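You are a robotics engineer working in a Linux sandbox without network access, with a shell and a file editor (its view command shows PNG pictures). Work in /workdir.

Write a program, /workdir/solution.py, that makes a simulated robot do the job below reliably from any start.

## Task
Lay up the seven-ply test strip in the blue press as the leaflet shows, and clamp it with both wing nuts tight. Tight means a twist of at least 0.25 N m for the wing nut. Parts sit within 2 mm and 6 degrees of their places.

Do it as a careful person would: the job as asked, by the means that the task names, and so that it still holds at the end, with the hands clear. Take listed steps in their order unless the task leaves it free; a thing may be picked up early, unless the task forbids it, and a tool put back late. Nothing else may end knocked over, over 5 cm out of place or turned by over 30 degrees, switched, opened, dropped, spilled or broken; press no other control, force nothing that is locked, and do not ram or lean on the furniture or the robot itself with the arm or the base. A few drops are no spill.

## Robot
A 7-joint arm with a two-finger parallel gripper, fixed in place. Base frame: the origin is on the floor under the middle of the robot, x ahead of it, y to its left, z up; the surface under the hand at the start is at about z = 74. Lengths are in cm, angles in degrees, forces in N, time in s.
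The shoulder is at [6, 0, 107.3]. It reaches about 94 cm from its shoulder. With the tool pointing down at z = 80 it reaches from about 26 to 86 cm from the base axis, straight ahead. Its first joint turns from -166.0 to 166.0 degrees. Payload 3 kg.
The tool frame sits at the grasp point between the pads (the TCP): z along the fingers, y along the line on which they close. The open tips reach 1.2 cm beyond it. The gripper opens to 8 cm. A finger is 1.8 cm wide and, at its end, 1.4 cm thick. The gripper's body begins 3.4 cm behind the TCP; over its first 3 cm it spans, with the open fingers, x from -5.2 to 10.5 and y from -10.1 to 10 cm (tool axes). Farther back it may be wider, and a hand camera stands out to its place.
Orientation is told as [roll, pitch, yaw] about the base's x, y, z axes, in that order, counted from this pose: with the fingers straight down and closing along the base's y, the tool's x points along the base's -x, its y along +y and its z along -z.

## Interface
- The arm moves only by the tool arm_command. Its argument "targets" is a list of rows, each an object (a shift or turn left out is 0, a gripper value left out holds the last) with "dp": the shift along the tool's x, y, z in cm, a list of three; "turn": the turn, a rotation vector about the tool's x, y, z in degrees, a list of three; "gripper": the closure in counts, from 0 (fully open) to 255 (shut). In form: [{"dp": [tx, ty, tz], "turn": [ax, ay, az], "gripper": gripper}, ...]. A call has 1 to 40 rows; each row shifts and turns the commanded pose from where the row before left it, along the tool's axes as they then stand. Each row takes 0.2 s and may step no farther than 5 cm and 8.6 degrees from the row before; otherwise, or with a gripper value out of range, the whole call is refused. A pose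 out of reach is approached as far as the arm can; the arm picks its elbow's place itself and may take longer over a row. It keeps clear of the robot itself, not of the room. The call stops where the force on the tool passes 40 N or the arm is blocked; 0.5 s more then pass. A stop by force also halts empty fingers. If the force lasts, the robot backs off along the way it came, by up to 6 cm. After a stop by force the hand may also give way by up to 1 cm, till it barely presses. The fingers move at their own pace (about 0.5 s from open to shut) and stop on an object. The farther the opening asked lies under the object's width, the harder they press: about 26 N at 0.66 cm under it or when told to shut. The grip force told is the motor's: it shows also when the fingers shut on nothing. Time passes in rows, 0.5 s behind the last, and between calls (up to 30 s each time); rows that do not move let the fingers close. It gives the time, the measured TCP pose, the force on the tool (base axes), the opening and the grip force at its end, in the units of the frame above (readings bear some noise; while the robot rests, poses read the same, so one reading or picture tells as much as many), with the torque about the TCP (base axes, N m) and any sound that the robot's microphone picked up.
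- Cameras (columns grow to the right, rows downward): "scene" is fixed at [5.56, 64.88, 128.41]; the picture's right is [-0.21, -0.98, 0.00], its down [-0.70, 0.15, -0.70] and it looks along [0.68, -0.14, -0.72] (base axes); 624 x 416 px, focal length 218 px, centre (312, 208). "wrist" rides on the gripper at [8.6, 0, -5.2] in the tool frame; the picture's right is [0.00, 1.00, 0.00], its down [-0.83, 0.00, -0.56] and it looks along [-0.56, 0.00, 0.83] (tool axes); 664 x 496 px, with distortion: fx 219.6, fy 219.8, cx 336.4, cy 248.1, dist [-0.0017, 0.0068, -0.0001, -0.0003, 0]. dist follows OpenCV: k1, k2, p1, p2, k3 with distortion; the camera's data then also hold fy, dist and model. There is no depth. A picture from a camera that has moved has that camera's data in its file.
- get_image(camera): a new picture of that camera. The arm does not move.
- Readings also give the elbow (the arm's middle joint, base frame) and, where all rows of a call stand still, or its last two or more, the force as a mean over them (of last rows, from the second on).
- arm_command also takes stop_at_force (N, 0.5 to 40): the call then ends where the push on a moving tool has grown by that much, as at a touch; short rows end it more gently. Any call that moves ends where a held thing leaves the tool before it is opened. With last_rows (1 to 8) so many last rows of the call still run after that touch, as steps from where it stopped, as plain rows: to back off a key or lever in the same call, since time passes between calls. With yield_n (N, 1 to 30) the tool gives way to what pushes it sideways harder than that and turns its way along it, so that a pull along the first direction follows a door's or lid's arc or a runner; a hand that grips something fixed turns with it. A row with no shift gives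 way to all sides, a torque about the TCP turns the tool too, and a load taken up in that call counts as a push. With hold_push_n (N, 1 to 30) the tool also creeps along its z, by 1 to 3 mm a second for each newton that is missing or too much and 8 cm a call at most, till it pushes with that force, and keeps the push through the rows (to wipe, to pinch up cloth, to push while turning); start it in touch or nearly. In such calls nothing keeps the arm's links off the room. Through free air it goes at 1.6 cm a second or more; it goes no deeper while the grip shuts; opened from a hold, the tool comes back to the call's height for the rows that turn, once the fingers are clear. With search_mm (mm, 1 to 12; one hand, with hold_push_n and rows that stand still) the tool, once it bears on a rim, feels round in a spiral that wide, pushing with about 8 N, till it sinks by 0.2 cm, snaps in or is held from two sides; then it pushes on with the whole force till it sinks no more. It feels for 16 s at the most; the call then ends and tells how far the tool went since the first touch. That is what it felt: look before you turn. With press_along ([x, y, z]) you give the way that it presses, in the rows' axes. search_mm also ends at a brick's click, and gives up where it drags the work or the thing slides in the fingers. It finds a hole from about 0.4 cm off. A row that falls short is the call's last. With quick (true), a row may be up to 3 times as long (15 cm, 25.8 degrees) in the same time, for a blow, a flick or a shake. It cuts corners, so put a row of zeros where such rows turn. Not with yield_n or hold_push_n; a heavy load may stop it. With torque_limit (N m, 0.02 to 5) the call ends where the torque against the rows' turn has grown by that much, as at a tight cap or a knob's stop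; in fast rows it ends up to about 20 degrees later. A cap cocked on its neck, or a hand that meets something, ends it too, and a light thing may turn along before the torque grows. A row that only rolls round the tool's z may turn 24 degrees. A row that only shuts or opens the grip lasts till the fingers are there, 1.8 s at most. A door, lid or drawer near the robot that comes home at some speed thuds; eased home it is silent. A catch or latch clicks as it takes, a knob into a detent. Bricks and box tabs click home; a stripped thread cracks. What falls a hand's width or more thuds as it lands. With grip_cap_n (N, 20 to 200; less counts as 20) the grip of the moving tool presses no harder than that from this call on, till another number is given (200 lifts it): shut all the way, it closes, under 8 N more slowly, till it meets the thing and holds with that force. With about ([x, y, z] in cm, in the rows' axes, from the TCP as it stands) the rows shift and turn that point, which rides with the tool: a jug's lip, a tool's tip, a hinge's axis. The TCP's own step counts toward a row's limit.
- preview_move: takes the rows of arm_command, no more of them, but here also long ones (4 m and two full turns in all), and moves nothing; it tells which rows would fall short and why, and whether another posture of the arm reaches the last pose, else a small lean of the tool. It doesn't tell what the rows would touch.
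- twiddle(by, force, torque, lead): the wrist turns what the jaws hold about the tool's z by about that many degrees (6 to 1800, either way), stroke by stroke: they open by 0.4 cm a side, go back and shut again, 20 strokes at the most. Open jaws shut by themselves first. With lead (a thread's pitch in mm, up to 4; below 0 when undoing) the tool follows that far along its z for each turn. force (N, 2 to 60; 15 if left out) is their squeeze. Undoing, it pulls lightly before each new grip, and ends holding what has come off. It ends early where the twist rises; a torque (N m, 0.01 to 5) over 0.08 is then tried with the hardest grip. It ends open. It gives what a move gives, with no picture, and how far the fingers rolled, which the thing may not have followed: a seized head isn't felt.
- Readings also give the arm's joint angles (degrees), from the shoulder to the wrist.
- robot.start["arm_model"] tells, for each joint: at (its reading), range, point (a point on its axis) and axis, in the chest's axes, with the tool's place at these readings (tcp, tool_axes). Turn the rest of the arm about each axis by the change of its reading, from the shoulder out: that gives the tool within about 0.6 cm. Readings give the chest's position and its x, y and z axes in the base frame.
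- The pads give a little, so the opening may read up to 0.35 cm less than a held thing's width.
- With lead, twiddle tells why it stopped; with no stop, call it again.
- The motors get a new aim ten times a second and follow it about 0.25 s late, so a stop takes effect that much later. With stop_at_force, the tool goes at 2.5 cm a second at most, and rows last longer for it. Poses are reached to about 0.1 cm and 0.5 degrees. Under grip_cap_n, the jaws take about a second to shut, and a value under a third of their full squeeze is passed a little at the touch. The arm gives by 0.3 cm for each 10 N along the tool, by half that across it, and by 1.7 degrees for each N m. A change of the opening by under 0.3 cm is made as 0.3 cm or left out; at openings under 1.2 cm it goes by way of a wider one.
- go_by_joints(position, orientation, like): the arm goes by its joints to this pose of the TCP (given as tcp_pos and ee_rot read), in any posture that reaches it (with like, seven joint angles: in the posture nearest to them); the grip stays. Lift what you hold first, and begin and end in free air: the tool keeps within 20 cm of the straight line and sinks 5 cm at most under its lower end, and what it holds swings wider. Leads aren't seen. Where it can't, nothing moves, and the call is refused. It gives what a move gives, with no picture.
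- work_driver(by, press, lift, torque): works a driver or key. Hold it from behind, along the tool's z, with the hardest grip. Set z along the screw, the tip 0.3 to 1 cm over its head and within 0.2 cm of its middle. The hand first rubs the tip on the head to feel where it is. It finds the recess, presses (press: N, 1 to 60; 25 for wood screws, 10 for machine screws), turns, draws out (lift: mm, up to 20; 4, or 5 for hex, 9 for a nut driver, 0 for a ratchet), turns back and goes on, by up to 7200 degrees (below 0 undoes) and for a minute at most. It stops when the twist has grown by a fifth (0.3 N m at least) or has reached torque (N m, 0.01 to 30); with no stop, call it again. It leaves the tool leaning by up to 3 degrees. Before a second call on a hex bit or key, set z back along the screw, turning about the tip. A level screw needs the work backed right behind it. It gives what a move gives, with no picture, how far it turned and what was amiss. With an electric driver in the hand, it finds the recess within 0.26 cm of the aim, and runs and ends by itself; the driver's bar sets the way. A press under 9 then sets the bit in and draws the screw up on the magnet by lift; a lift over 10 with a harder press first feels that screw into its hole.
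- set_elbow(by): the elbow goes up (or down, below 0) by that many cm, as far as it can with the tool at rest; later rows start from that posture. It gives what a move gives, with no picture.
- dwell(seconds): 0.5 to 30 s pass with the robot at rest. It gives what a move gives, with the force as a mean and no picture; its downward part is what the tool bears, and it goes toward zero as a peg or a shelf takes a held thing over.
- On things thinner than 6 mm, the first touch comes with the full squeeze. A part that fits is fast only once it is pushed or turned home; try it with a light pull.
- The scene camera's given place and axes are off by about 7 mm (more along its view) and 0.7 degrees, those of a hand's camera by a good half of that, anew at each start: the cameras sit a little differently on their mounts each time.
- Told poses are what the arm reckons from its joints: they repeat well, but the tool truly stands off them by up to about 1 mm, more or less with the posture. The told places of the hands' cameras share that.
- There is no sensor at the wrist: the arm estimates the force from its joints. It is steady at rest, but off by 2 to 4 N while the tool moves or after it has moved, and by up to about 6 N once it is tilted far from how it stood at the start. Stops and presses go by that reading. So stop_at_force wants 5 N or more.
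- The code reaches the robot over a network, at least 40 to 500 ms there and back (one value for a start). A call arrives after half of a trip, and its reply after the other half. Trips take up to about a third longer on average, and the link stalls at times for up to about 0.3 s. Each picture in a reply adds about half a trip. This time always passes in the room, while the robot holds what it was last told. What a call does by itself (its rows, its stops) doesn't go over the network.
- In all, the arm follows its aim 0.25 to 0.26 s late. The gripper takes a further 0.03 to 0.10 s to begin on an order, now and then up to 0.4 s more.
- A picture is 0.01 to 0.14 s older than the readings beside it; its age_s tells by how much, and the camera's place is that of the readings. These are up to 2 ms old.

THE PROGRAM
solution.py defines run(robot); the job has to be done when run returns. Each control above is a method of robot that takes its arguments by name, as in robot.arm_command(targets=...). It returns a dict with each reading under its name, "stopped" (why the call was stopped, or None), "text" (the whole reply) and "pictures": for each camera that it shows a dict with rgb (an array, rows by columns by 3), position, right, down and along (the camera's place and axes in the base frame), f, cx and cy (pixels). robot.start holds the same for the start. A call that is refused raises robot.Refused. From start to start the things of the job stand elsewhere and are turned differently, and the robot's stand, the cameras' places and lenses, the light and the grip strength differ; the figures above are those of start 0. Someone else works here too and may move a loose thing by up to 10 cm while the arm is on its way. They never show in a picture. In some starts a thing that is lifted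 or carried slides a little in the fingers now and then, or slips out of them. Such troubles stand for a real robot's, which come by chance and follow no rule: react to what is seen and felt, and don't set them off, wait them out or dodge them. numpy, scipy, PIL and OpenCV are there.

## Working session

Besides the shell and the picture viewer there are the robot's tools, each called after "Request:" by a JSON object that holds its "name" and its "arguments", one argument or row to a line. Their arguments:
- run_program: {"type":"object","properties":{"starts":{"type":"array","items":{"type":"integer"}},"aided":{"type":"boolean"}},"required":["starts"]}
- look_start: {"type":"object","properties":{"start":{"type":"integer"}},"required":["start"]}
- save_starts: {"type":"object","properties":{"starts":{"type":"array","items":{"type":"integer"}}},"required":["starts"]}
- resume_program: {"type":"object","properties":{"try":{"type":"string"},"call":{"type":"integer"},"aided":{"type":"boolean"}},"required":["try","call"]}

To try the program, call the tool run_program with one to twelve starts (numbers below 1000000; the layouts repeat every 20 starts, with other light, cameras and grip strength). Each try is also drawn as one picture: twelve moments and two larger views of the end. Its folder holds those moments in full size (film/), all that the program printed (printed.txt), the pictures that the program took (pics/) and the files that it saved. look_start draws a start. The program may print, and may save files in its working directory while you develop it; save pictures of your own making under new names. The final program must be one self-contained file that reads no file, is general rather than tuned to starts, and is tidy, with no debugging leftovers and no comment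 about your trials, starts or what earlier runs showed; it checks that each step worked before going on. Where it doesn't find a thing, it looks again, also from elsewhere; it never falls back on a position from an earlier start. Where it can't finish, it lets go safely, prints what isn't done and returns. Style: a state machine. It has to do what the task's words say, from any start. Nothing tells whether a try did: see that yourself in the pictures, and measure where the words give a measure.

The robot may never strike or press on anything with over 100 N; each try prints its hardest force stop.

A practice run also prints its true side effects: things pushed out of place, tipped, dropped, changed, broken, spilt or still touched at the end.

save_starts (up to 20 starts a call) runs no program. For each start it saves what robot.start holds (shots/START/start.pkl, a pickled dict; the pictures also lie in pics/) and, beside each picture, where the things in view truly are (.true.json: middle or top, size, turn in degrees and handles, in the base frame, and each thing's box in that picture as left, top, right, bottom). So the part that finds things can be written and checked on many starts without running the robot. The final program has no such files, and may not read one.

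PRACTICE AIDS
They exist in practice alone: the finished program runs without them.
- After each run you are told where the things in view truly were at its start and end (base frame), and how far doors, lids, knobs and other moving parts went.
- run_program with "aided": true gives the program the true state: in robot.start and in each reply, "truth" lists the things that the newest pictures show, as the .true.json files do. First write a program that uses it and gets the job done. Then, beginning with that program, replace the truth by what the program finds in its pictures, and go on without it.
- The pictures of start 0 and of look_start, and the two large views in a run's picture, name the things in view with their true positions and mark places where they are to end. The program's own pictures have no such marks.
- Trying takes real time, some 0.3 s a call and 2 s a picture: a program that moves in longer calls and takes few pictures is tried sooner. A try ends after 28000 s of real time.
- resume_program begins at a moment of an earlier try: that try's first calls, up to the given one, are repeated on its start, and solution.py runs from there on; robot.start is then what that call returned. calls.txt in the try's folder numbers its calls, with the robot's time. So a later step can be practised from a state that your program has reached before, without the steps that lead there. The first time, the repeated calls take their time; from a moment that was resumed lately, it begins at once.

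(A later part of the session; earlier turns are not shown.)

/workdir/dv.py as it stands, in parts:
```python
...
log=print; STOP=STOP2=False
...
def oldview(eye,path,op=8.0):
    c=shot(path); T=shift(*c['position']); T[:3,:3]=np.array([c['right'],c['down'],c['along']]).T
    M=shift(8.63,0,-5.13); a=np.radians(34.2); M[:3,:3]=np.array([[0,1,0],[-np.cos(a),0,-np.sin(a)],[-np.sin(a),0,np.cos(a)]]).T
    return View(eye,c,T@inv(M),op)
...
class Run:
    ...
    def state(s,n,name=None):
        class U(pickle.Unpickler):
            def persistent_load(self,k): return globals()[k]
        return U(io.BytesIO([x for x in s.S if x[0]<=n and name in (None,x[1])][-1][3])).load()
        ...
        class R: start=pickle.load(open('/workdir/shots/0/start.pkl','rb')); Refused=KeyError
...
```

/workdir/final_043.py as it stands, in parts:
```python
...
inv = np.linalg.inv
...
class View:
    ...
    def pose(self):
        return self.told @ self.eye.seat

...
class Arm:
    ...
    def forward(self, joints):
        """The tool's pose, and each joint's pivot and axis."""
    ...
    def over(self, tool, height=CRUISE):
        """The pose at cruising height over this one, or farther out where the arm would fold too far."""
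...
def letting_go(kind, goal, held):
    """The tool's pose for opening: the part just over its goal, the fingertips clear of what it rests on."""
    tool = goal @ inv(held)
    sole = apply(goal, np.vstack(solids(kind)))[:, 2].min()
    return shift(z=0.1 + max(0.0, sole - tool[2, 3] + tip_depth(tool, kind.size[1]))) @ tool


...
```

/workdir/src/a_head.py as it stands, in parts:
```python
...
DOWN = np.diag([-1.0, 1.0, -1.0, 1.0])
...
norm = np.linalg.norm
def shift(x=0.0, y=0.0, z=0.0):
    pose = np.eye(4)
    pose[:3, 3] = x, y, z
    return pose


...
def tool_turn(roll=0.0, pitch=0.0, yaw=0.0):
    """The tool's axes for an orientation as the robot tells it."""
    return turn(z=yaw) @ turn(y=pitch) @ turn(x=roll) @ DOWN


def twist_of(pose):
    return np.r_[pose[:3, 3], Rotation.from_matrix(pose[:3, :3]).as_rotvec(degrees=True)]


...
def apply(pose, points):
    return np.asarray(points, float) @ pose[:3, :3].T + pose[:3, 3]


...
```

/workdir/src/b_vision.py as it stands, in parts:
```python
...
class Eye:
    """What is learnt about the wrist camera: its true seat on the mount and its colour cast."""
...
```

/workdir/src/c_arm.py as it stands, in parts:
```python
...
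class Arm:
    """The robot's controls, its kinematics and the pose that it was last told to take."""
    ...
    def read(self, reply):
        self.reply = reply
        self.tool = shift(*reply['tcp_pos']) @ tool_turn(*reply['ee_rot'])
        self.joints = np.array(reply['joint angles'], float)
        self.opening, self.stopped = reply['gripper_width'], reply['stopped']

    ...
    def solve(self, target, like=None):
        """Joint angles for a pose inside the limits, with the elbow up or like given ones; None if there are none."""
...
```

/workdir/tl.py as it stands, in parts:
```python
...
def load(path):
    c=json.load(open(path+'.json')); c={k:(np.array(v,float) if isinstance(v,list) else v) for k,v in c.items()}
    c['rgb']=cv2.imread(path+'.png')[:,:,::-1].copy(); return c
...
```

Request:
{"name": "run_program", "arguments": {
  "starts": [417,418,419,420,421,422,423,424,425,426]
}}

```text
start 417: the program ran to its end; ended at 1474 s after 676 calls; force stops 0; side effects: none; picture: runs/043_start417/film.png
truly, at the start (base frame, cm): face veneer middle [29.1, -38.3, 75.9], turned -92.0 degrees; crossband middle [28.3, 36.4, 76.0], turned -85.0 degrees; crossband middle [29.5, 27.3, 76.0], turned -83.0 degrees; crossband middle [30.7, 18.2, 76.0], turned -84.0 degrees; core veneer middle [37.3, -38.3, 75.9], turned -90.0 degrees; crossband middle [36.6, 37.5, 76.0], turned -80.0 degrees; crossband middle [37.8, 28.4, 76.0], turned -82.0 degrees; crossband middle [38.9, 19.2, 76.0], turned -82.0 degrees; core veneer middle [53.7, -38.7, 75.9], turned -91.0 degrees; crossband middle [44.8, 38.6, 76.0], turned -85.0 degrees; crossband middle [46.0, 29.4, 76.0], turned -84.0 degrees; crossband middle [47.2, 20.3, 76.0], turned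 -81.0 degrees; face veneer middle [45.5, -38.3, 75.9], turned -91.0 degrees; pressure plate middle [29.6, -0.4, 74.5], turned 78.0 degrees; clamp beam middle [38.4, -6.6, 75.5], turned -89.0 degrees; thick washer middle [65.6, 39.3, 75.8], turned -94.0 degrees
truly, at the end (base frame, cm): core veneer middle [48.6, -6.1, 76.6], turned -90.0 degrees; crossband middle [48.5, -13.1, 77.5], turned 90.0 degrees; crossband middle [48.5, -13.1, 76.9], turned 90.0 degrees; pressure plate middle [48.5, -6.1, 78.5], turned 90.0 degrees; clamp beam middle [48.5, -6.0, 80.5], turned -90.0 degrees; thick washer middle [48.5, -19.9, 82.2], turned -153.0 degrees; wing nut middle [48.5, -19.8, 83.7], turned -10.0 degrees; wing nut middle [48.5, 7.8, 83.8], turned -165.0 degrees; leaflet middle [74.1, -14.3, 87.3], turned -84.0 degrees; long stick board middle [41.4, -38.5, 74.9], turned -91.0 degrees
Done: the strip is clamped, with twists of 0.62 and 0.63 N m.

start 418: the program ran to its end; ended at 1578 s after 738 calls; force stops 0; side effects: none; picture: runs/043_start418/film.png
truly, at the start (base frame, cm): face veneer middle [46.4, -26.8, 75.9], turned -95.0 degrees; crossband middle [35.4, 53.5, 76.0], turned -91.0 degrees; crossband middle [35.6, 44.3, 76.0], turned -88.0 degrees; crossband middle [35.9, 35.1, 76.0], turned -90.0 degrees; core veneer middle [54.6, -27.3, 75.9], turned -93.0 degrees; crossband middle [43.7, 53.7, 76.0], turned -86.0 degrees; crossband middle [43.9, 44.5, 76.0], turned -88.0 degrees; crossband middle [44.2, 35.3, 76.0], turned -88.0 degrees; core veneer middle [70.9, -28.6, 75.9], turned -94.0 degrees; crossband middle [52.0, 53.9, 76.0], turned -91.0 degrees; crossband middle [52.2, 44.7, 76.0], turned -90.0 degrees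; crossband middle [52.5, 35.5, 76.0], turned -87.0 degrees; face veneer middle [62.8, -27.7, 75.9], turned -94.0 degrees; pressure plate middle [33.5, 6.8, 74.5], turned -87.0 degrees; clamp beam middle [42.6, 5.1, 75.5], turned -88.0 degrees; thick washer middle [60.0, 58.4, 75.8], turned -88.0 degrees
truly, at the end (base frame, cm): face veneer middle [53.6, 9.1, 75.9], turned -90.0 degrees; crossband middle [53.5, 16.1, 76.3], turned -90.0 degrees; core veneer middle [53.5, 9.1, 76.6], turned -90.0 degrees; crossband middle [53.5, 16.1, 76.9], turned -90.0 degrees; crossband middle [53.5, 9.1, 76.3], turned -90.0 degrees; core veneer middle [53.5, 9.0, 77.2], turned -90.0 degrees; crossband middle [53.5, 16.1, 77.5], turned -90.0 degrees; crossband middle [53.5, 9.1, 76.9], turned -90.0 degrees; face veneer middle [53.6, 9.0, 77.9], turned -90.0 degrees; pressure plate middle [53.5, 9.0, 78.5], turned -90.0 degrees; clamp beam middle [53.6, 9.0, 80.5], turned -90.0 degrees; thick washer middle [53.5, -4.7, 82.2], turned -120.0 degrees; thick washer middle [53.6, 22.8, 82.2], turned -118.0 degrees; wing nut middle [53.5, 22.8, 83.7], turned -123.0 degrees; wing nut middle [53.5, -4.8, 83.7], turned -94.0 degrees; wide stick board middle [43.9, 44.5, 74.9], turned -88.0 degrees
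Done: the strip is clamped, with twists of 0.62 and 0.71 N m.

start 419: the program ran to its end; ended at 1462 s after 702 calls; force stops 0; side effects: none; picture: runs/043_start419/film.png
truly, at the start (base frame, cm): face veneer middle [69.1, -6.8, 75.9], turned -24.0 degrees; crossband middle [3.6, 52.5, 76.0], turned -49.0 degrees; crossband middle [10.0, 45.9, 76.0], turned -46.0 degrees; crossband middle [16.4, 39.3, 76.0], turned -47.0 degrees; core veneer middle [72.3, 0.7, 75.9], turned -23.0 degrees; crossband middle [9.6, 58.3, 76.0], turned -44.0 degrees; crossband middle [16.0, 51.7, 76.0], turned -46.0 degrees; crossband middle [22.4, 45.0, 76.0], turned -46.0 degrees; core veneer middle [78.9, 15.8, 75.9], turned -24.0 degrees; crossband middle [15.6, 64.0, 76.0], turned -49.0 degrees; crossband middle [22.0, 57.4, 76.0], turned -48.0 degrees; crossband middle [28.4, 50.8, 76.0], turned -45.0 degrees; face veneer middle [75.4, 8.4, 75.9], turned -24.0 degrees; pressure plate middle [35.4, 19.5, 74.5], turned -39.0 degrees; clamp beam middle [39.8, 27.2, 75.5], turned -44.0 degrees; thick washer middle [23.2, 70.4, 75.8], turned -44.0 degrees
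truly, at the end (base frame, cm): face veneer middle [49.2, 33.6, 75.9], turned -45.0 degrees; core veneer middle [49.2, 33.6, 76.6], turned -45.0 degrees; core veneer middle [49.2, 33.6, 77.2], turned -45.0 degrees; pressure plate middle [49.2, 33.6, 78.5], turned -45.0 degrees; clamp beam middle [49.2, 33.6, 80.5], turned -45.0 degrees; thick washer middle [59.0, 23.8, 82.2], turned -90.0 degrees; thick washer middle [39.3, 43.3, 82.3], turned -59.0 degrees; wing nut middle [58.9, 23.8, 83.7], turned 29.0 degrees; wing nut middle [39.4, 43.3, 83.7], turned -153.0 degrees; leaflet middle [65.0, 54.0, 87.3], turned -43.0 degrees; nut board middle [30.4, 63.4, 74.8], turned -44.0 degrees; wide stick board middle [16.0, 51.7, 74.9], turned -46.0 degrees
Done: the strip is clamped, with twists of 0.58 and 0.70 N m.

start 420: the program ran to its end; ended at 1457 s after 738 calls; force stops 0; side effects: none; picture: runs/043_start420/film.png
truly, at the start (base frame, cm): face veneer middle [66.5, -4.2, 75.9], turned -51.0 degrees; crossband middle [10.2, 50.8, 76.0], turned -43.0 degrees; crossband middle [17.2, 44.8, 76.0], turned -41.0 degrees; crossband middle [24.2, 38.8, 76.0], turned -42.0 degrees; core veneer middle [72.7, 1.2, 75.9], turned -49.0 degrees; crossband middle [15.7, 57.1, 76.0], turned -38.0 degrees; crossband middle [22.6, 51.1, 76.0], turned -40.0 degrees; crossband middle [29.6, 45.0, 76.0], turned -41.0 degrees; core veneer middle [85.3, 11.7, 75.9], turned -50.0 degrees; crossband middle [21.1, 63.4, 76.0], turned -43.0 degrees; crossband middle [28.1, 57.3, 76.0], turned -42.0 degrees; crossband middle [35.0, 51.3, 76.0], turned -39.0 degrees; face veneer middle [78.8, 6.6, 75.9], turned -50.0 degrees; pressure plate middle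 [42.3, 21.0, 74.5], turned -39.0 degrees; clamp beam middle [45.4, 28.3, 75.5], turned -45.0 degrees; wing nut middle [44.5, 65.4, 75.8], turned -9.0 degrees
truly, at the end (base frame, cm): face veneer middle [56.3, 33.6, 75.9], turned -45.0 degrees; crossband middle [61.3, 28.6, 76.3], turned 135.0 degrees; crossband middle [56.2, 33.7, 76.3], turned -45.0 degrees; crossband middle [51.2, 38.6, 76.3], turned -45.0 degrees; core veneer middle [56.2, 33.7, 76.6], turned -45.0 degrees; crossband middle [61.3, 28.6, 76.9], turned 135.0 degrees; crossband middle [56.2, 33.7, 76.9], turned -45.0 degrees; crossband middle [51.2, 38.6, 76.9], turned -45.0 degrees; core veneer middle [56.3, 33.5, 77.2], turned -45.0 degrees; crossband middle [61.3, 28.6, 77.6], turned 135.0 degrees; crossband middle [56.2, 33.7, 77.6], turned -45.0 degrees; crossband middle [51.2, 38.6, 77.6], turned -45.0 degrees; face veneer middle [56.3, 33.6, 77.9], turned -45.0 degrees; pressure plate middle [56.3, 33.5, 78.5], turned -45.0 degrees; clamp beam middle [56.3, 33.6, 80.5], turned -45.0 degrees; thick washer middle [46.5, 43.4, 82.2], turned -48.0 degrees
Setback: the grip missed the clamp beam.
Done: the strip is clamped, with twists of 0.77 and 0.60 N m.

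start 421: the program ran to its end; ended at 936 s after 520 calls; force stops 1, the hardest at 40 N; side effects: none; picture: runs/043_start421/film.png
truly, at the start (base frame, cm): face veneer middle [66.9, -2.8, 75.9], turned -34.0 degrees; crossband middle [6.1, 58.8, 76.0], turned -52.0 degrees; crossband middle [12.0, 51.8, 76.0], turned -50.0 degrees; crossband middle [18.0, 44.8, 76.0], turned -51.0 degrees; core veneer middle [71.3, 4.1, 75.9], turned -32.0 degrees; crossband middle [12.4, 64.2, 76.0], turned -47.0 degrees; crossband middle [18.3, 57.2, 76.0], turned -49.0 degrees; crossband middle [24.3, 50.2, 76.0], turned -49.0 degrees; core veneer middle [80.3, 17.8, 75.9], turned -33.0 degrees; crossband middle [18.7, 69.6, 76.0], turned -52.0 degrees; crossband middle [24.7, 62.6, 76.0], turned -51.0 degrees; crossband middle [30.6, 55.6, 76.0], turned -48.0 degrees; face veneer middle [75.6, 11.1, 75.9], turned -33.0 degrees; pressure plate middle [40.2, 23.2, 74.5], turned -44.0 degrees; clamp beam middle [45.9, 29.2, 75.5], turned -50.0 degrees; thick washer middle [25.3, 76.9, 75.8], turned -44.0 degrees
truly, at the end (base frame, cm): face veneer middle [52.8, 37.1, 75.9], turned -45.0 degrees; crossband middle [47.7, 42.2, 76.9], turned -45.0 degrees; crossband middle [52.6, 37.2, 76.3], turned -45.0 degrees; crossband middle [47.7, 42.1, 76.3], turned -45.0 degrees; core veneer middle [52.7, 37.1, 76.6], turned -45.0 degrees; crossband middle [47.7, 42.2, 77.5], turned -45.0 degrees; crossband middle [52.6, 37.2, 76.9], turned -45.0 degrees; core veneer middle [52.7, 37.1, 77.2], turned -45.0 degrees; crossband middle [52.6, 37.2, 77.5], turned -45.0 degrees; face veneer middle [52.7, 37.1, 77.9], turned -45.0 degrees; pressure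 plate middle [52.7, 37.1, 78.5], turned -45.0 degrees; clamp beam middle [52.7, 37.2, 80.5], turned -45.0 degrees; thick washer middle [62.4, 27.3, 82.2], turned -91.0 degrees; thick washer middle [43.0, 46.9, 82.2], turned -59.0 degrees; wing nut middle [32.9, 26.7, 75.0], turned -52.0 degrees; wing nut middle [26.1, 34.9, 75.0], turned -122.0 degrees
Setback: the move was stopped: stopped in row 6: the arm was blocked (arm near the robot's body); the commanded pose is now the measured one.
Setback: there is no clear way.
Setback: there is no clear way.
Setback: there is no clear way.
Setback: there is no clear way.
Setback: there is no clear way.
Setback: there is no clear way.
Setback: there is no clear way.
Setback: there is no clear way.
Setback: there is no clear way.
Setback: there is no clear way.
Setback: there is no clear way.
Setback: there is no clear way.
Setback: there is no clear way.
Setback: there is no clear way.
Not done: wing nut 1, wing nut 2, tightening the nuts.
Setback: the move was stopped: stopped in row 6: the arm was blocked (arm near the robot's body); the commanded pose is now the measured one.

start 422: the program ran to its end; ended at 1758 s after 811 calls; force stops 0; side effects: none; picture: runs/043_start422/film.png
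truly, at the start (base frame, cm): face veneer middle [66.1, 3.9, 75.9], turned -49.0 degrees; crossband middle [9.0, 53.5, 76.0], turned -48.0 degrees; crossband middle [15.4, 47.0, 76.0], turned -45.0 degrees; crossband middle [21.9, 40.4, 76.0], turned -46.0 degrees; core veneer middle [72.1, 9.5, 75.9], turned -47.0 degrees; crossband middle [14.8, 59.3, 76.0], turned -43.0 degrees; crossband middle [21.3, 52.8, 76.0], turned -45.0 degrees; crossband middle [27.8, 46.3, 76.0], turned -45.0 degrees; core veneer middle [84.3, 20.4, 75.9], turned -48.0 degrees; crossband middle [20.7, 65.2, 76.0], turned -48.0 degrees; crossband middle [27.2, 58.7, 76.0], turned -47.0 degrees; crossband middle [33.7, 52.1, 76.0], turned -44.0 degrees; face veneer middle [78.0, 15.1, 75.9], turned -48.0 degrees; pressure plate middle [37.8, 25.7, 74.5], turned -48.0 degrees; clamp beam middle [47.1, 28.0, 75.5], turned -39.0 degrees; thick washer middle [22.5, 76.0, 75.8], turned -46.0 degrees
truly, at the end (base frame, cm): face veneer middle [52.7, 37.1, 75.9], turned -45.0 degrees; crossband middle [47.7, 42.2, 76.9], turned -45.0 degrees; crossband middle [47.7, 42.1, 76.3], turned -45.0 degrees; core veneer middle [52.7, 37.1, 76.6], turned -45.0 degrees; crossband middle [52.7, 37.2, 76.9], turned -45.0 degrees; crossband middle [57.7, 32.1, 76.3], turned 135.0 degrees; core veneer middle [52.7, 37.1, 77.2], turned -45.0 degrees; crossband middle [57.7, 32.1, 77.5], turned 135.0 degrees; crossband middle [52.6, 37.2, 77.5], turned -45.0 degrees; crossband middle [47.7, 42.2, 77.6], turned 135.0 degrees; face veneer middle [52.7, 37.1, 77.9], turned -45.0 degrees; pressure plate middle [52.7, 37.1, 78.5], turned -45.0 degrees; clamp beam middle [52.8, 37.1, 80.5], turned -45.0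 degrees; thick washer middle [42.9, 46.9, 82.2], turned -61.0 degrees; wing nut middle [42.9, 46.9, 83.7], turned 118.0 degrees; wide stick board middle [21.3, 52.8, 74.9], turned -45.0 degrees
Done: the strip is clamped, with twists of 0.63 and 0.64 N m.

start 423: the program ran to its end; ended at 1971 s after 872 calls; force stops 0; side effects: none; picture: runs/043_start423/film.png
truly, at the start (base frame, cm): face veneer middle [42.3, -40.4, 75.9], turned -86.0 degrees; crossband middle [37.4, 39.7, 76.0], turned -90.0 degrees; crossband middle [37.7, 30.6, 76.0], turned -88.0 degrees; crossband middle [38.1, 21.4, 76.0], turned -89.0 degrees; core veneer middle [50.4, -39.5, 75.9], turned -84.0 degrees; crossband middle [45.7, 40.0, 76.0], turned -86.0 degrees; crossband middle [46.0, 30.9, 76.0], turned -87.0 degrees; crossband middle [46.4, 21.7, 76.0], turned -88.0 degrees; core veneer middle [66.8, -38.1, 75.9], turned -85.0 degrees; crossband middle [54.0, 40.3, 76.0], turned -90.0 degrees; crossband middle [54.3, 31.1, 76.0], turned -89.0 degrees; crossband middle [54.6, 22.0, 76.0], turned -86.0 degrees; face veneer middle [58.6, -38.6, 75.9], turned -85.0 degrees; pressure plate middle [41.3, 1.5, 74.5], turned -90.0 degrees; clamp beam middle [49.2, -2.4, 75.5], turned -89.0 degrees; thick washer middle [77.3, 39.3, 75.8], turned -84.0 degrees
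truly, at the end (base frame, cm): crossband middle [58.5, -13.1, 76.3], turned 90.0 degrees; crossband middle [58.5, -13.1, 77.5], turned 90.0 degrees; crossband middle [58.5, -13.1, 76.9], turned 90.0 degrees; face veneer middle [58.5, -6.0, 77.9], turned -90.0 degrees; pressure plate middle [58.5, -6.0, 78.5], turned -90.0 degrees; clamp beam middle [58.5, -5.9, 80.5], turned -90.0 degrees; thick washer middle [58.5, -19.8, 82.2], turned -145.0 degrees; thick washer middle [58.5, 7.8, 82.2], turned -115.0 degrees; wing nut middle [58.5, -19.8, 83.7], turned 105.0 degrees; wing nut middle [58.5, 7.8, 83.7], turned 141.0 degrees; long stick board middle [54.5, -39.2, 74.9], turned -85.0 degrees; leaflet middle [85.9, -7.5, 87.3], turned -79.0 degrees
Setback: the move was stopped: stopped in row 7: the held thing left the tool; the commanded pose is now the measured one.
Setback: something is in the way of the fingers.
Setback: the move was stopped: stopped in row 6: the held thing left the tool; the commanded pose is now the measured one.
Setback: the move was stopped: stopped in row 6: the held thing left the tool; the commanded pose is now the measured one.
Setback: the move was stopped: stopped in row 6: the held thing left the tool; the commanded pose is now the measured one.
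Done: the strip is clamped, with twists of 0.58 and 0.65 N m.

start 424: the program ran to its end; ended at 1697 s after 784 calls; force stops 0; side effects: none; picture: runs/043_start424/film.png
truly, at the start (base frame, cm): face veneer middle [66.5, 7.9, 75.9], turned -62.0 degrees; crossband middle [11.0, 62.1, 76.0], turned -51.0 degrees; crossband middle [17.1, 55.2, 76.0], turned -49.0 degrees; crossband middle [23.2, 48.3, 76.0], turned -50.0 degrees; core veneer middle [73.6, 12.0, 75.9], turned -60.0 degrees; crossband middle [17.3, 67.6, 76.0], turned -46.0 degrees; crossband middle [23.3, 60.7, 76.0], turned -48.0 degrees; crossband middle [29.4, 53.7, 76.0], turned -49.0 degrees; core veneer middle [88.0, 20.0, 75.9], turned -61.0 degrees; crossband middle [23.5, 73.1, 76.0], turned -51.0 degrees; crossband middle [29.6, 66.1, 76.0], turned -50.0 degrees; crossband middle [35.6, 59.2, 76.0], turned -47.0 degrees; face veneer middle [80.7, 16.2, 75.9], turned -61.0 degrees; pressure plate middle [36.3, 33.4, 74.5], turned -41.0 degrees; clamp beam middle [49.0, 33.1, 75.5], turned -51.0 degrees; wing nut middle [57.9, 55.4, 75.0], turned -97.0 degrees
truly, at the end (base frame, cm): face veneer middle [56.2, 40.7, 75.9], turned -45.0 degrees; core veneer middle [56.3, 40.7, 76.6], turned -45.0 degrees; crossband middle [51.2, 45.7, 77.6], turned -45.0 degrees; crossband middle [56.2, 40.8, 77.6], turned -45.0 degrees; face veneer middle [56.2, 40.7, 77.9], turned -45.0 degrees; pressure plate middle [56.2, 40.7, 78.5], turned -45.0 degrees; clamp beam middle [56.2, 40.7, 80.5], turned -45.0 degrees; thick washer middle [46.5, 50.4, 82.2], turned -49.0 degrees; wing nut middle [46.5, 50.4, 83.7], turned -157.0 degrees; wide stick board middle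 [23.3, 60.7, 74.9], turned -49.0 degrees; nut board middle [37.5, 75.7, 74.8], turned -40.0 degrees; leaflet middle [77.4, 62.0, 87.3], turned -46.0 degrees
Done: the strip is clamped, with twists of 0.59 and 0.60 N m.

start 425: the program ran to its end; ended at 1444 s after 679 calls; force stops 0; side effects: none; picture: runs/043_start425/film.png
truly, at the start (base frame, cm): face veneer middle [41.6, -32.9, 75.9], turned -74.0 degrees; crossband middle [33.8, 57.6, 76.0], turned -91.0 degrees; crossband middle [34.1, 48.4, 76.0], turned -89.0 degrees; crossband middle [34.3, 39.2, 76.0], turned -90.0 degrees; core veneer middle [49.4, -30.4, 75.9], turned -72.0 degrees; crossband middle [42.1, 57.8, 76.0], turned -86.0 degrees; crossband middle [42.4, 48.6, 76.0], turned -88.0 degrees; crossband middle [42.6, 39.4, 76.0], turned -88.0 degrees; core veneer middle [65.1, -25.7, 75.9], turned -73.0 degrees; crossband middle [50.4, 58.0, 76.0], turned -91.0 degrees; crossband middle [50.7, 48.8, 76.0], turned -90.0 degrees; crossband middle [50.9, 39.6, 76.0], turned -87.0 degrees; face veneer middle [57.2, -27.8, 75.9], turned -73.0 degrees; pressure plate middle [34.0, 3.0, 74.5], turned -98.0 degrees; clamp beam middle [43.3, 8.5, 75.5], turned -88.0 degrees; thick washer middle [62.4, 58.7, 75.8], turned -93.0 degrees
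truly, at the end (base frame, cm): crossband middle [53.5, 16.1, 77.5], turned -90.0 degrees; pressure plate middle [53.5, 8.9, 78.5], turned -90.0 degrees; clamp beam middle [53.5, 8.9, 80.5], turned -90.0 degrees; thick washer middle [53.6, 22.8, 82.2], turned -121.0 degrees; wing nut middle [53.5, 22.8, 83.7], turned 121.0 degrees; wing nut middle [53.5, -4.8, 83.7], turned 103.0 degrees; leaflet middle [83.7, 9.9, 87.3], turned -99.0 degrees; nut board middle [61.9, 48.8, 74.8], turned -93.0 degrees; wide stick board middle [42.4, 48.6, 74.9], turned -88.0 degrees
Done: the strip is clamped, with twists of 0.64 and 0.63 N m.

start 426: the program ran to its end; ended at 1384 s after 730 calls; force stops 0; side effects: none; picture: runs/043_start426/film.png
truly, at the start (base frame, cm): face veneer middle [58.2, 3.5, 75.9], turned -71.0 degrees; crossband middle [-1.4, 59.3, 76.0], turned -52.0 degrees; crossband middle [4.7, 52.4, 76.0], turned -49.0 degrees; crossband middle [10.7, 45.4, 76.0], turned -50.0 degrees; core veneer middle [65.9, 6.4, 75.9], turned -69.0 degrees; crossband middle [4.9, 64.7, 76.0], turned -47.0 degrees; crossband middle [10.9, 57.8, 76.0], turned -49.0 degrees; crossband middle [17.0, 50.8, 76.0], turned -49.0 degrees; core veneer middle [81.3, 12.0, 75.9], turned -70.0 degrees; crossband middle [11.2, 70.2, 76.0], turned -52.0 degrees; crossband middle [17.2, 63.2, 76.0], turned -51.0 degrees; crossband middle [23.2, 56.3, 76.0], turned -47.0 degrees; face veneer middle [73.5, 9.4, 75.9], turned -70.0 degrees; pressure plate middle [27.8, 27.4, 74.5], turned -48.0 degrees; clamp beam middle [39.9, 27.4, 75.5], turned -40.0 degrees; thick washer middle [25.8, 74.9, 75.8], turned -48.0 degrees
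truly, at the end (base frame, cm): face veneer middle [45.6, 37.2, 75.9], turned -45.0 degrees; crossband middle [45.6, 37.2, 76.9], turned -45.0 degrees; crossband middle [45.6, 37.2, 76.3], turned -45.0 degrees; crossband middle [40.6, 42.2, 76.3], turned -45.0 degrees; core veneer middle [45.6, 37.2, 76.6], turned -45.0 degrees; crossband middle [40.6, 42.1, 76.9], turned -45.0 degrees; core veneer middle [45.6, 37.1, 77.2], turned -45.0 degrees; crossband middle [50.6, 32.1, 77.5], turned 135.0 degrees; crossband middle [45.5, 37.2, 77.6], turned -45.0 degrees; crossband middle [50.6, 32.1, 76.9], turned 135.0 degrees; face veneer middle [45.6, 37.2, 77.9], turned -45.0 degrees; pressure plate middle [45.6, 37.2, 78.5], turned -45.0 degrees; clamp beam middle [45.6, 37.1, 80.5], turned -45.0 degrees; thick washer middle [35.8, 46.9, 82.3], turned -64.0 degrees; wing nut middle [55.4, 27.4, 83.7], turned -106.0 degrees; wing nut middle [35.9, 46.9, 83.7], turned 58.0 degrees
Done: the strip is clamped, with twists of 0.58 and 0.84 N m.
```

View /workdir/runs/043_start421/film.png

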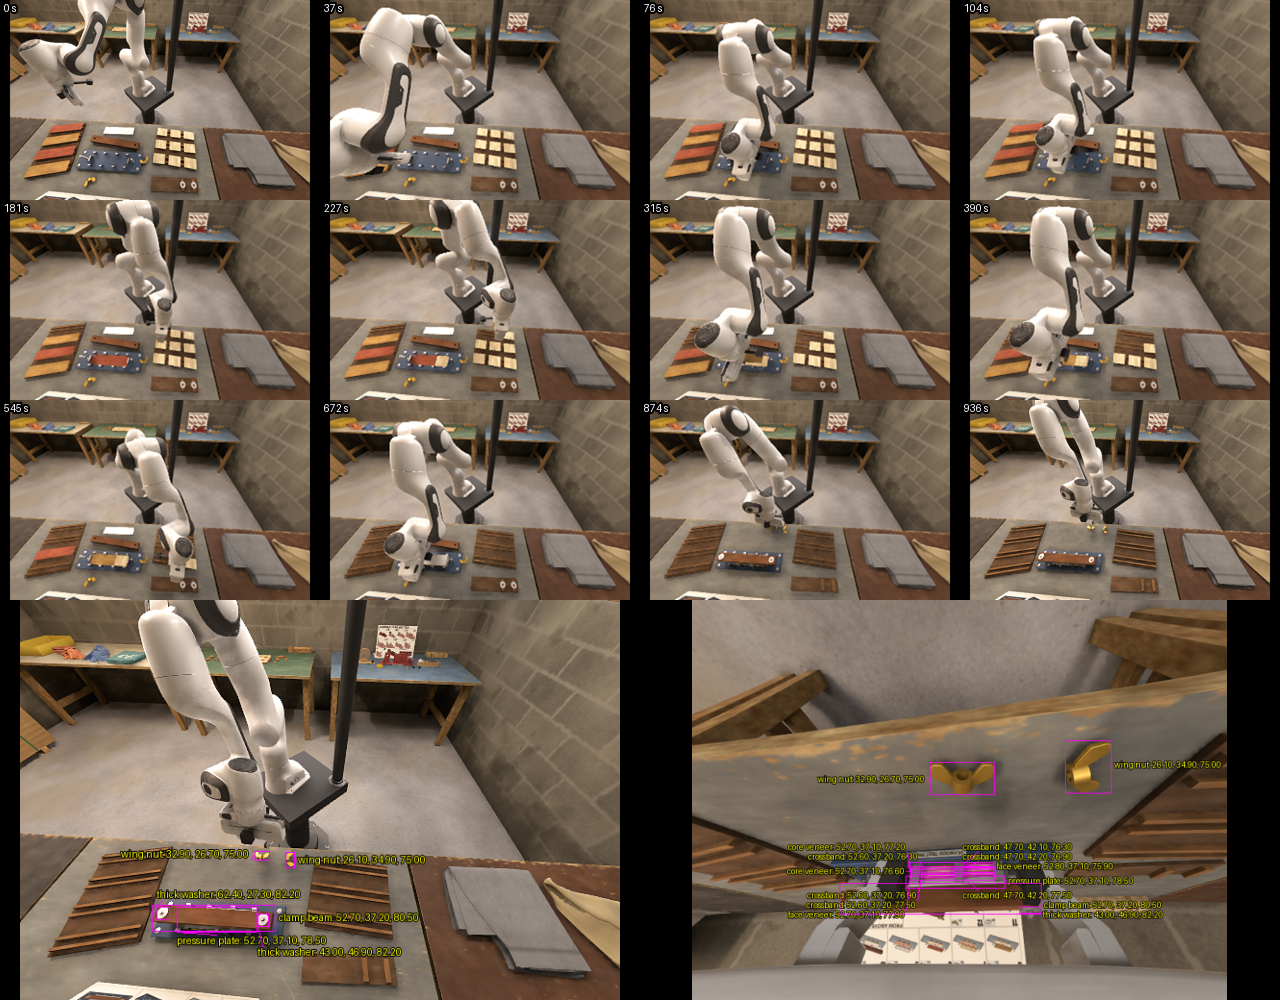

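```bash
cd /workdir; sed -n '455,520p' runs/043_start421/calls.txt | awk '{printf "%s:%s:%s ", $1,$2,substr($4,1,3)}'; echo; ls runs/043_start421/pics | tail -8 | tr '\n' ' '; grep -l "robot's body" runs/*/log.txt runs/*/printed.txt | tr '\n' ' '; python - <<'EOF'
import pickle,numpy as np
m=pickle.load(open('/workdir/shots/0/start.pkl','rb'))['arm_model']; print(m['range'], m['point'])
EOF
```

```text
455:822.9:arm 456:824.9:arm 457:827.9:go_ 458:828.1:get 459:829.3:arm 460:830.4:arm 461:831.5:arm 462:832.6:arm 463:833.7:arm 464:834.8:arm 465:836.0:arm 466:836.9:arm 467:838.0:arm 468:839.3:arm 469:839.5:get 470:840.9:arm 471:843.5:go_ 472:843.7:get 473:846.6:go_ 474:846.8:get 475:849.7:go_ 476:849.9:get 477:868.0:go_ 478:869.3:arm 479:869.5:get 480:871.4:arm 481:871.5:get 482:874.4:arm 483:876.0:arm 484:878.5:arm 485:879.7:dwe 486:881.7:arm 487:881.9:get 488:884.0:dwe 489:884.1:get 490:886.2:dwe 491:886.3:get 492:888.4:dwe 493:888.6:get 494:890.7:dwe 495:890.9:get 496:893.1:dwe 497:893.2:get 498:895.6:dwe 499:895.7:get 500:898.2:dwe 501:898.4:get 502:901.1:dwe 503:901.2:get 504:904.3:dwe 505:904.5:get 506:906.5:dwe 507:906.7:get 508:908.8:dwe 509:908.9:get 510:911.1:dwe 511:911.3:get 512:913.5:dwe 513:913.7:get 514:918.6:arm 515:921.9:arm 516:925.2:arm 517:928.5:arm 518:932.0:arm 519:933.1:arm 520:935.4:arm 
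556_wrist.json 556_wrist.png 558_wrist.json 558_wrist.png 560_wrist.json 560_wrist.png 562_wrist.json 562_wrist.png runs/043_start421/printed.txt [[-164.0, 164.0], [-99.0, 99.0], [-164.0, 164.0], [6.0, 174.0], [-164.0, 164.0], [-33.0, 179.0], [-209.0, 119.0]] [[6.0, 0.0, 0.0], [6.0, 0.0, 0.0], [0.39, -3.51, 30.9], [7.19, 0.84, 32.63], [39.44, 21.41, 23.73], [39.44, 21.41, 23.73], [46.86, 26.14, 13.03]]
```

```bash
cd /workdir && cat > solution.py <<'EOF'
def run(robot):
    s = robot.start
    print({k: s[k] for k in ('tcp_pos', 'ee_rot', 'joint angles', 'elbow', 'gripper_width', 'stopped')})
EOF
cat > fold.py <<'EOF'
from dv import *
class R0: start=pickle.load(open('/workdir/shots/0/start.pkl','rb'))
a=Arm(R0)
def info(T):
    w=apply(T,(0,0,a.wrist[2])); j=a.solve(T)
    return 'tcp r %.1f z %.1f | wrist r %.1f z %.1f'%(norm(T[:2,3]-a.shoulder[:2]),T[2,3],norm(w[:2]-a.shoulder[:2]),w[2]), j
for f in sorted(glob.glob('runs/043_start421/pics/*wrist.png'))[-18:-12]:
    v=oldview(Eye(),f[:-4]); print(f[-14:],twist_of(v.tool@DOWN),*info(v.tool))
rows=[]
for d in sorted(glob.glob('runs/0[3-9][0-9]_start*')):
    try: L=open(d+'/log.txt').read().split('\n')
    except Exception: continue
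    best=None
    for l in L:
        if ' p=[' in l:
            p=json.loads(l.split(' p=')[1].split(' r=')[0]); r=json.loads(l.split(' r=')[1].split(' F=')[0]); T=shift(*p)@tool_turn(*r)
            w=apply(T,(0,0,a.wrist[2])); k=norm(w[:2]-a.shoulder[:2])
            if best is None or k<best[0]: best=(k,d[5:],l.split()[0],T)
    if best: rows.append(best)
for k,d,n,T in sorted(rows,key=lambda r:r[0])[:10]: print(d,n,*info(T))
print(a.wrist, np.percentile([r[0] for r in rows],[10,25,50,75]))
EOF
python fold.py
```

```text
/522_wrist.png [33.31 26.64 86.47  0.21  0.12 44.32] tcp r 38.2 z 86.5 | wrist r 38.2 z 107.2 [ 44.28  -2.73   0.   159.68   0.58  23.07  -0.57]
/524_wrist.png [ 33.3   26.65  86.48  -0.09   0.13 124.23] tcp r 38.2 z 86.5 | wrist r 38.2 z 107.2 [ 44.31  -2.75   0.   159.64  -0.26  23.18 -79.69]
/527_wrist.png [ 32.72  26.37  87.57   5.16 -15.23  37.2 ] tcp r 37.5 z 87.6 | wrist r 32.0 z 107.5 [ 39.59  -6.15   0.   169.05 -23.35   1.43  25.4 ]
/529_wrist.png [ 32.67  26.33  79.01   5.18 -15.44  37.02] tcp r 37.5 z 79.0 | wrist r 31.8 z 98.9 [ 48.5   16.66   0.   165.95   9.79 -18.57   1.52]
/536_wrist.png [ 32.55  26.38  87.55   5.47 -14.93  37.13] tcp r 37.4 z 87.6 | wrist r 31.9 z 107.5 [ 40.55  -6.34   0.   169.44 -19.55   1.37  22.66]
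/538_wrist.png [ 32.56  26.39  87.54   5.46 -14.94  37.13] tcp r 37.4 z 87.5 | wrist r 31.9 z 107.5 [ 40.51  -6.29   0.   169.4  -19.74   1.36  22.81]
038_start343 #485 tcp r 31.8 z 79.1 | wrist r 19.0 z 93.1 [  23.97    8.36    0.    168.07 -144.31   44.65   -2.74]
033_start218 #477 tcp r 29.0 z 79.1 | wrist r 20.2 z 96.7 [  22.73    5.36    0.    166.04  140.58   24.89 -169.97]
030_start118 #495 tcp r 34.4 z 75.6 | wrist r 22.5 z 89.3 [  52.04   19.62    0.    160.42 -138.62   48.42    0.38]
030_start108 #453 tcp r 35.0 z 79.1 | wrist r 23.1 z 92.9 [  49.43   11.24    0.    162.56 -136.19   43.57   -5.4 ]
033_start208 #460 tcp r 35.0 z 79.1 | wrist r 23.2 z 92.8 [  49.45   11.3     0.    162.52 -135.73   43.71   -5.52]
032_start203 #529 tcp r 38.1 z 87.6 | wrist r 24.3 z 101.4 [ -27.5    -5.71    0.    162.25 -142.54   27.27  -18.96]
042_start406 #470 tcp r 37.1 z 79.0 | wrist r 24.7 z 92.8 [  26.22   12.92    0.    159.41 -139.31   42.16   -6.53]
038_start331 #531 tcp r 34.7 z 79.0 | wrist r 25.4 z 96.6 [  44.75   10.79    0.    156.79  140.61   21.45 -165.38]
042_start411 #506 tcp r 35.8 z 87.6 | wrist r 25.6 z 105.2 [  64.19   -5.71    0.    159.44  131.74    7.7  -141.46]
033_start217 #350 tcp r 23.3 z 75.6 | wrist r 25.8 z 94.5 [ -3.25  12.1    0.   167.53 -80.4   24.15  -1.11]
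[  7.42  -4.74 -20.7 ] [24.47 27.11 32.58 35.74]
```

Request:
{"name": "resume_program", "arguments": {
  "try": "043_start421",
  "call": 484
}}

```text
start 421: the program ran to its end; ended at 879 s after 0 calls; force stops 1, the hardest at 40 N; side effects: press nut is still touched; picture: runs/044_start421/film.png
truly, at the start (base frame, cm): face veneer middle [66.9, -2.8, 75.9], turned -34.0 degrees; crossband middle [6.1, 58.8, 76.0], turned -52.0 degrees; crossband middle [12.0, 51.8, 76.0], turned -50.0 degrees; crossband middle [18.0, 44.8, 76.0], turned -51.0 degrees; core veneer middle [71.3, 4.1, 75.9], turned -32.0 degrees; crossband middle [12.4, 64.2, 76.0], turned -47.0 degrees; crossband middle [18.3, 57.2, 76.0], turned -49.0 degrees; crossband middle [24.3, 50.2, 76.0], turned -49.0 degrees; core veneer middle [80.3, 17.8, 75.9], turned -33.0 degrees; crossband middle [18.7, 69.6, 76.0], turned -52.0 degrees; crossband middle [24.7, 62.6, 76.0], turned -51.0 degrees; crossband middle [30.6, 55.6, 76.0], turned -48.0 degrees; face veneer middle [75.6, 11.1, 75.9], turned -33.0 degrees; pressure plate middle [40.2, 23.2, 74.5], turned -44.0 degrees; clamp beam middle [45.9, 29.2, 75.5], turned -50.0 degrees; thick washer middle [25.3, 76.9, 75.8], turned -44.0 degrees
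truly, at the end (base frame, cm): face veneer middle [52.8, 37.1, 75.9], turned -45.0 degrees; crossband middle [47.7, 42.2, 76.9], turned -45.0 degrees; crossband middle [52.6, 37.2, 76.3], turned -45.0 degrees; crossband middle [47.7, 42.1, 76.3], turned -45.0 degrees; core veneer middle [52.7, 37.1, 76.6], turned -45.0 degrees; crossband middle [47.7, 42.2, 77.5], turned -45.0 degrees; crossband middle [52.6, 37.2, 76.9], turned -45.0 degrees; core veneer middle [52.7, 37.1, 77.2], turned -45.0 degrees; crossband middle [52.6, 37.2, 77.5], turned -45.0 degrees; face veneer middle [52.7, 37.1, 77.9], turned -45.0 degrees; pressure plate middle [52.7, 37.1, 78.5], turned -45.0 degrees; clamp beam middle [52.7, 37.2, 80.5], turned -45.0 degrees; thick washer middle [62.4, 27.3, 82.2], turned -91.0 degrees; thick washer middle [43.0, 46.9, 82.2], turned -59.0 degrees; wing nut middle [32.9, 26.7, 84.3], turned -52.0 degrees; wing nut middle [26.1, 34.9, 75.0], turned -122.0 degrees
{'tcp_pos': [32.6, 26.44, 84.73], 'ee_rot': [0.3, -15.7, 37.4], 'joint angles': [-37.1, 9.0, 66.7, 160.0, -80.8, 5.6, 70.8], 'elbow': [17.08, 1.1, 137.99], 'gripper_width': 5.32, 'stopped': "stopped in row 6: the arm was blocked (arm near the robot's body); the commanded pose is now the measured one"}
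```

```bash
cd /workdir && cp final_043.py solution.py && cat > swingj.py <<'EOF'
from dv import *
class R0: start=pickle.load(open('/workdir/shots/0/start.pkl','rb'))
a=Arm(R0)
def sig(j):
    tool,p,ax=a.forward(j); Jm=np.vstack([np.cross(ax,tool[:3,3]-p).T,30*ax.T])
    return np.linalg.svd(Jm)[1][-1],np.linalg.svd(Jm[:,[0,1,3,4,5,6]])[1][-1]
rows=[]
for d in sorted(glob.glob('runs/0[3-9][0-9]_start*')):
    try: R=Run(d[5:])
    except Exception: continue
    for i,x in enumerate(R.S[:-1]):
        if x[1] not in ('grasp','park'): continue
        s,aa,_=R.state(x[0],x[1]); nx=R.S[i+1]; s2,a2,_=R.state(nx[0],nx[1])
        T=s['part'].pose@s['grip'].hold if x[1]=='grasp' else letting_go(s['part'].kind,s['goal'],inv(s['grip'].hold))
        lo=a.solve(T); H=a.over(T)
        if lo is None or H is None: continue
        hi=a.solve(H); rows.append((max(abs(a2['joints'][2]),abs(aa['joints'][2])),d[5:],x[0],x[1],s['part'].kind.name[:5],lo,hi,a2['joints'],sig(lo),sig(hi)))
pickle.dump(rows,open('swing.pkl','wb'))
print(len(rows),np.percentile([r[0] for r in rows],[50,75,90,95,99]))
np.set_printoptions(precision=0)
for r in sorted(rows,key=lambda r:-r[0])[:14]: print(r[1][:3]+r[1][9:],*r[2:5],'lo',r[5][[1,3,4,5]],'hi',r[6][[1,3,4,5]],'got',r[7][1:6],'%.1f/%.1f %.1f/%.1f'%(r[8]+r[9]))
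print()
for r in sorted(rows,key=lambda r:min(r[5][5],r[6][5]))[:14]: print(r[1][:3]+r[1][9:],*r[2:5],'lo',r[5][[1,3,4,5]],'hi',r[6][[1,3,4,5]],'got',r[7][1:6],'%.1f/%.1f %.1f/%.1f'%(r[8]+r[9]))
EOF
python swingj.py
```

```text
1459 [ 2.6  3.5  4.9  6.8 16.1]
032205 353 grasp press lo [ 17. 171.   0.  -8.] hi [-15. 171.  -0.  24.] got [-17. -28. 171. -18.  25.] 5.7/3.4 10.2/8.6
033217 166 grasp cross lo [ 22. 149.  -0.  10.] hi [  1. 152.  -0.  27.] got [  1.  24. 151.  -1.  28.] 7.6/3.8 9.6/9.6
030117 166 grasp cross lo [ 22. 149.  -0.  10.] hi [  1. 151.  -0.  27.] got [  1.  24. 152.  -2.  27.] 7.6/3.8 9.6/9.6
038353 555 grasp wing  lo [ 26. 166. -11. -27.] hi [ -9. 171.  37.   3.] got [ -9.  -4. 172.  33.   2.] 8.0/7.4 2.6/2.1
033217 190 grasp cross lo [ 21. 149.  -0.   9.] hi [  1. 152.  -0.  27.] got [  1.  21. 152.  -1.  27.] 7.6/3.7 9.6/9.6
030117 190 grasp cross lo [ 22. 149.  -0.  10.] hi [  1. 152.  -0.  27.] got [  1.  21. 152.  -1.  27.] 7.6/3.7 9.6/9.6
042401 603 grasp wing  lo [ 23. 149.  -0.   8.] hi [  1. 152.  -0.  27.] got [  0.  19. 153.   0.  27.] 7.6/3.1 9.5/9.5
030111 72 grasp cross lo [ 21. 150.  -0.   9.] hi [  0. 153.  -0.  27.] got [  0.  17. 153.  -0.  27.] 7.3/3.4 9.5/9.5
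032202 481 grasp wing  lo [ 24. 146.  -0.  10.] hi [  3. 150.  -0.  28.] got [  3.  17. 150.  -2.  28.] 8.1/3.7 9.8/9.8
038339 74 grasp cross lo [ 20. 152.  -0.   7.] hi [ -1. 155.  -0.  26.] got [ -2.  17. 155.   1.  26.] 6.9/2.9 9.4/9.3
033219 79 grasp cross lo [ 20. 153.  -0.   7.] hi [ -2. 155.  -0.  26.] got [ -2.  16. 155.   1.  26.] 6.9/2.9 9.4/9.3
042411 73 grasp cross lo [ 21. 150.  -0.   9.] hi [  0. 153.  -0.  27.] got [  0.  16. 153.  -0.  27.] 7.4/3.4 9.5/9.5
042413 516 park wing  lo [ 23. 143.  58.  35.] hi [  3. 149.  43.  45.] got [  2.  16. 149.  42.  44.] 10.4/9.9 13.0/12.9
042406 371 grasp press lo [ 20. 158.  -0.   2.] hi [ -7. 162.  -0.  25.] got [ -7. -16. 162.  -5.  25.] 6.3/0.8 9.2/8.9

033229 575 park wing  lo [ 26. 165.  -2. -27.] hi [ -4. 167.  11.   1.] got [ -4.   2. 167.  10.   1.] 8.5/7.8 1.8/1.6
038353 555 grasp wing  lo [ 26. 166. -11. -27.] hi [ -9. 171.  37.   3.] got [ -9.  -4. 172.  33.   2.] 8.0/7.4 2.6/2.1
041302 697 park wing  lo [ 29. 152.   8. -22.] hi [  5. 155. -41.  -1.] got [  5.   0. 156. -40.  -1.] 7.8/5.8 1.8/1.5
041302 801 grasp wing  lo [ 27. 155.   3. -18.] hi [  0. 161.  -6.   3.] got [  0.   0. 161.  -8.   3.] 7.5/5.2 2.1/2.1
033217 381 park wing  lo [ 21. 168.   1. -17.] hi [ -9. 169.  -1.  13.] got [ -9.   2. 169.  -0.  13.] 6.9/5.5 5.9/5.2
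030117 382 park wing  lo [ 20. 168.  -2. -15.] hi [ -9. 168.   2.  14.] got [ -9.   1. 168.   2.  14.] 6.7/5.1 6.1/5.5
041302 713 grasp wing  lo [ 28. 150.   6. -14.] hi [  4. 155.  -8.   5.] got [  4.  15. 155. -14.   5.] 7.2/3.7 3.0/2.7
042416 513 grasp wing  lo [ 30. 145.  16. -11.] hi [  7. 151. -13.   7.] got [  7.   1. 151. -14.   7.] 6.8/2.5 3.9/3.4
038353 577 grasp wing  lo [ 22. 161. -13. -10.] hi [ -7. 166.   7.  14.] got [ -8.  -4. 166.   5.  14.] 6.0/3.0 5.8/5.4
041302 498 park wing  lo [ 25. 154.   7.  -9.] hi [ -1. 159.  -4.  12.] got [ -1.   4. 159.  -3.  12.] 6.6/2.3 4.9/4.9
041302 830 park wing  lo [ 25. 154.   8.  -9.] hi [ -1. 159.  -4.  12.] got [ -1.   3. 159.  -3.  12.] 6.6/2.3 4.9/4.9
041302 630 park wing  lo [ 25. 154.   1.  -9.] hi [ -0. 159.  -1.  12.] got [ -1.   3. 159.  -0.  12.] 6.7/2.4 4.9/4.9
041302 542 park wing  lo [ 25. 154.   6.  -8.] hi [ -0. 158.  -3.  12.] got [ -0.   3. 159.  -3.  12.] 6.6/2.2 5.0/5.0
041302 785 park wing  lo [ 25. 154.  -0.  -8.] hi [ -1. 159.   0.  12.] got [ -1.   3. 159.   1.  12.] 6.7/2.3 5.0/5.0
```

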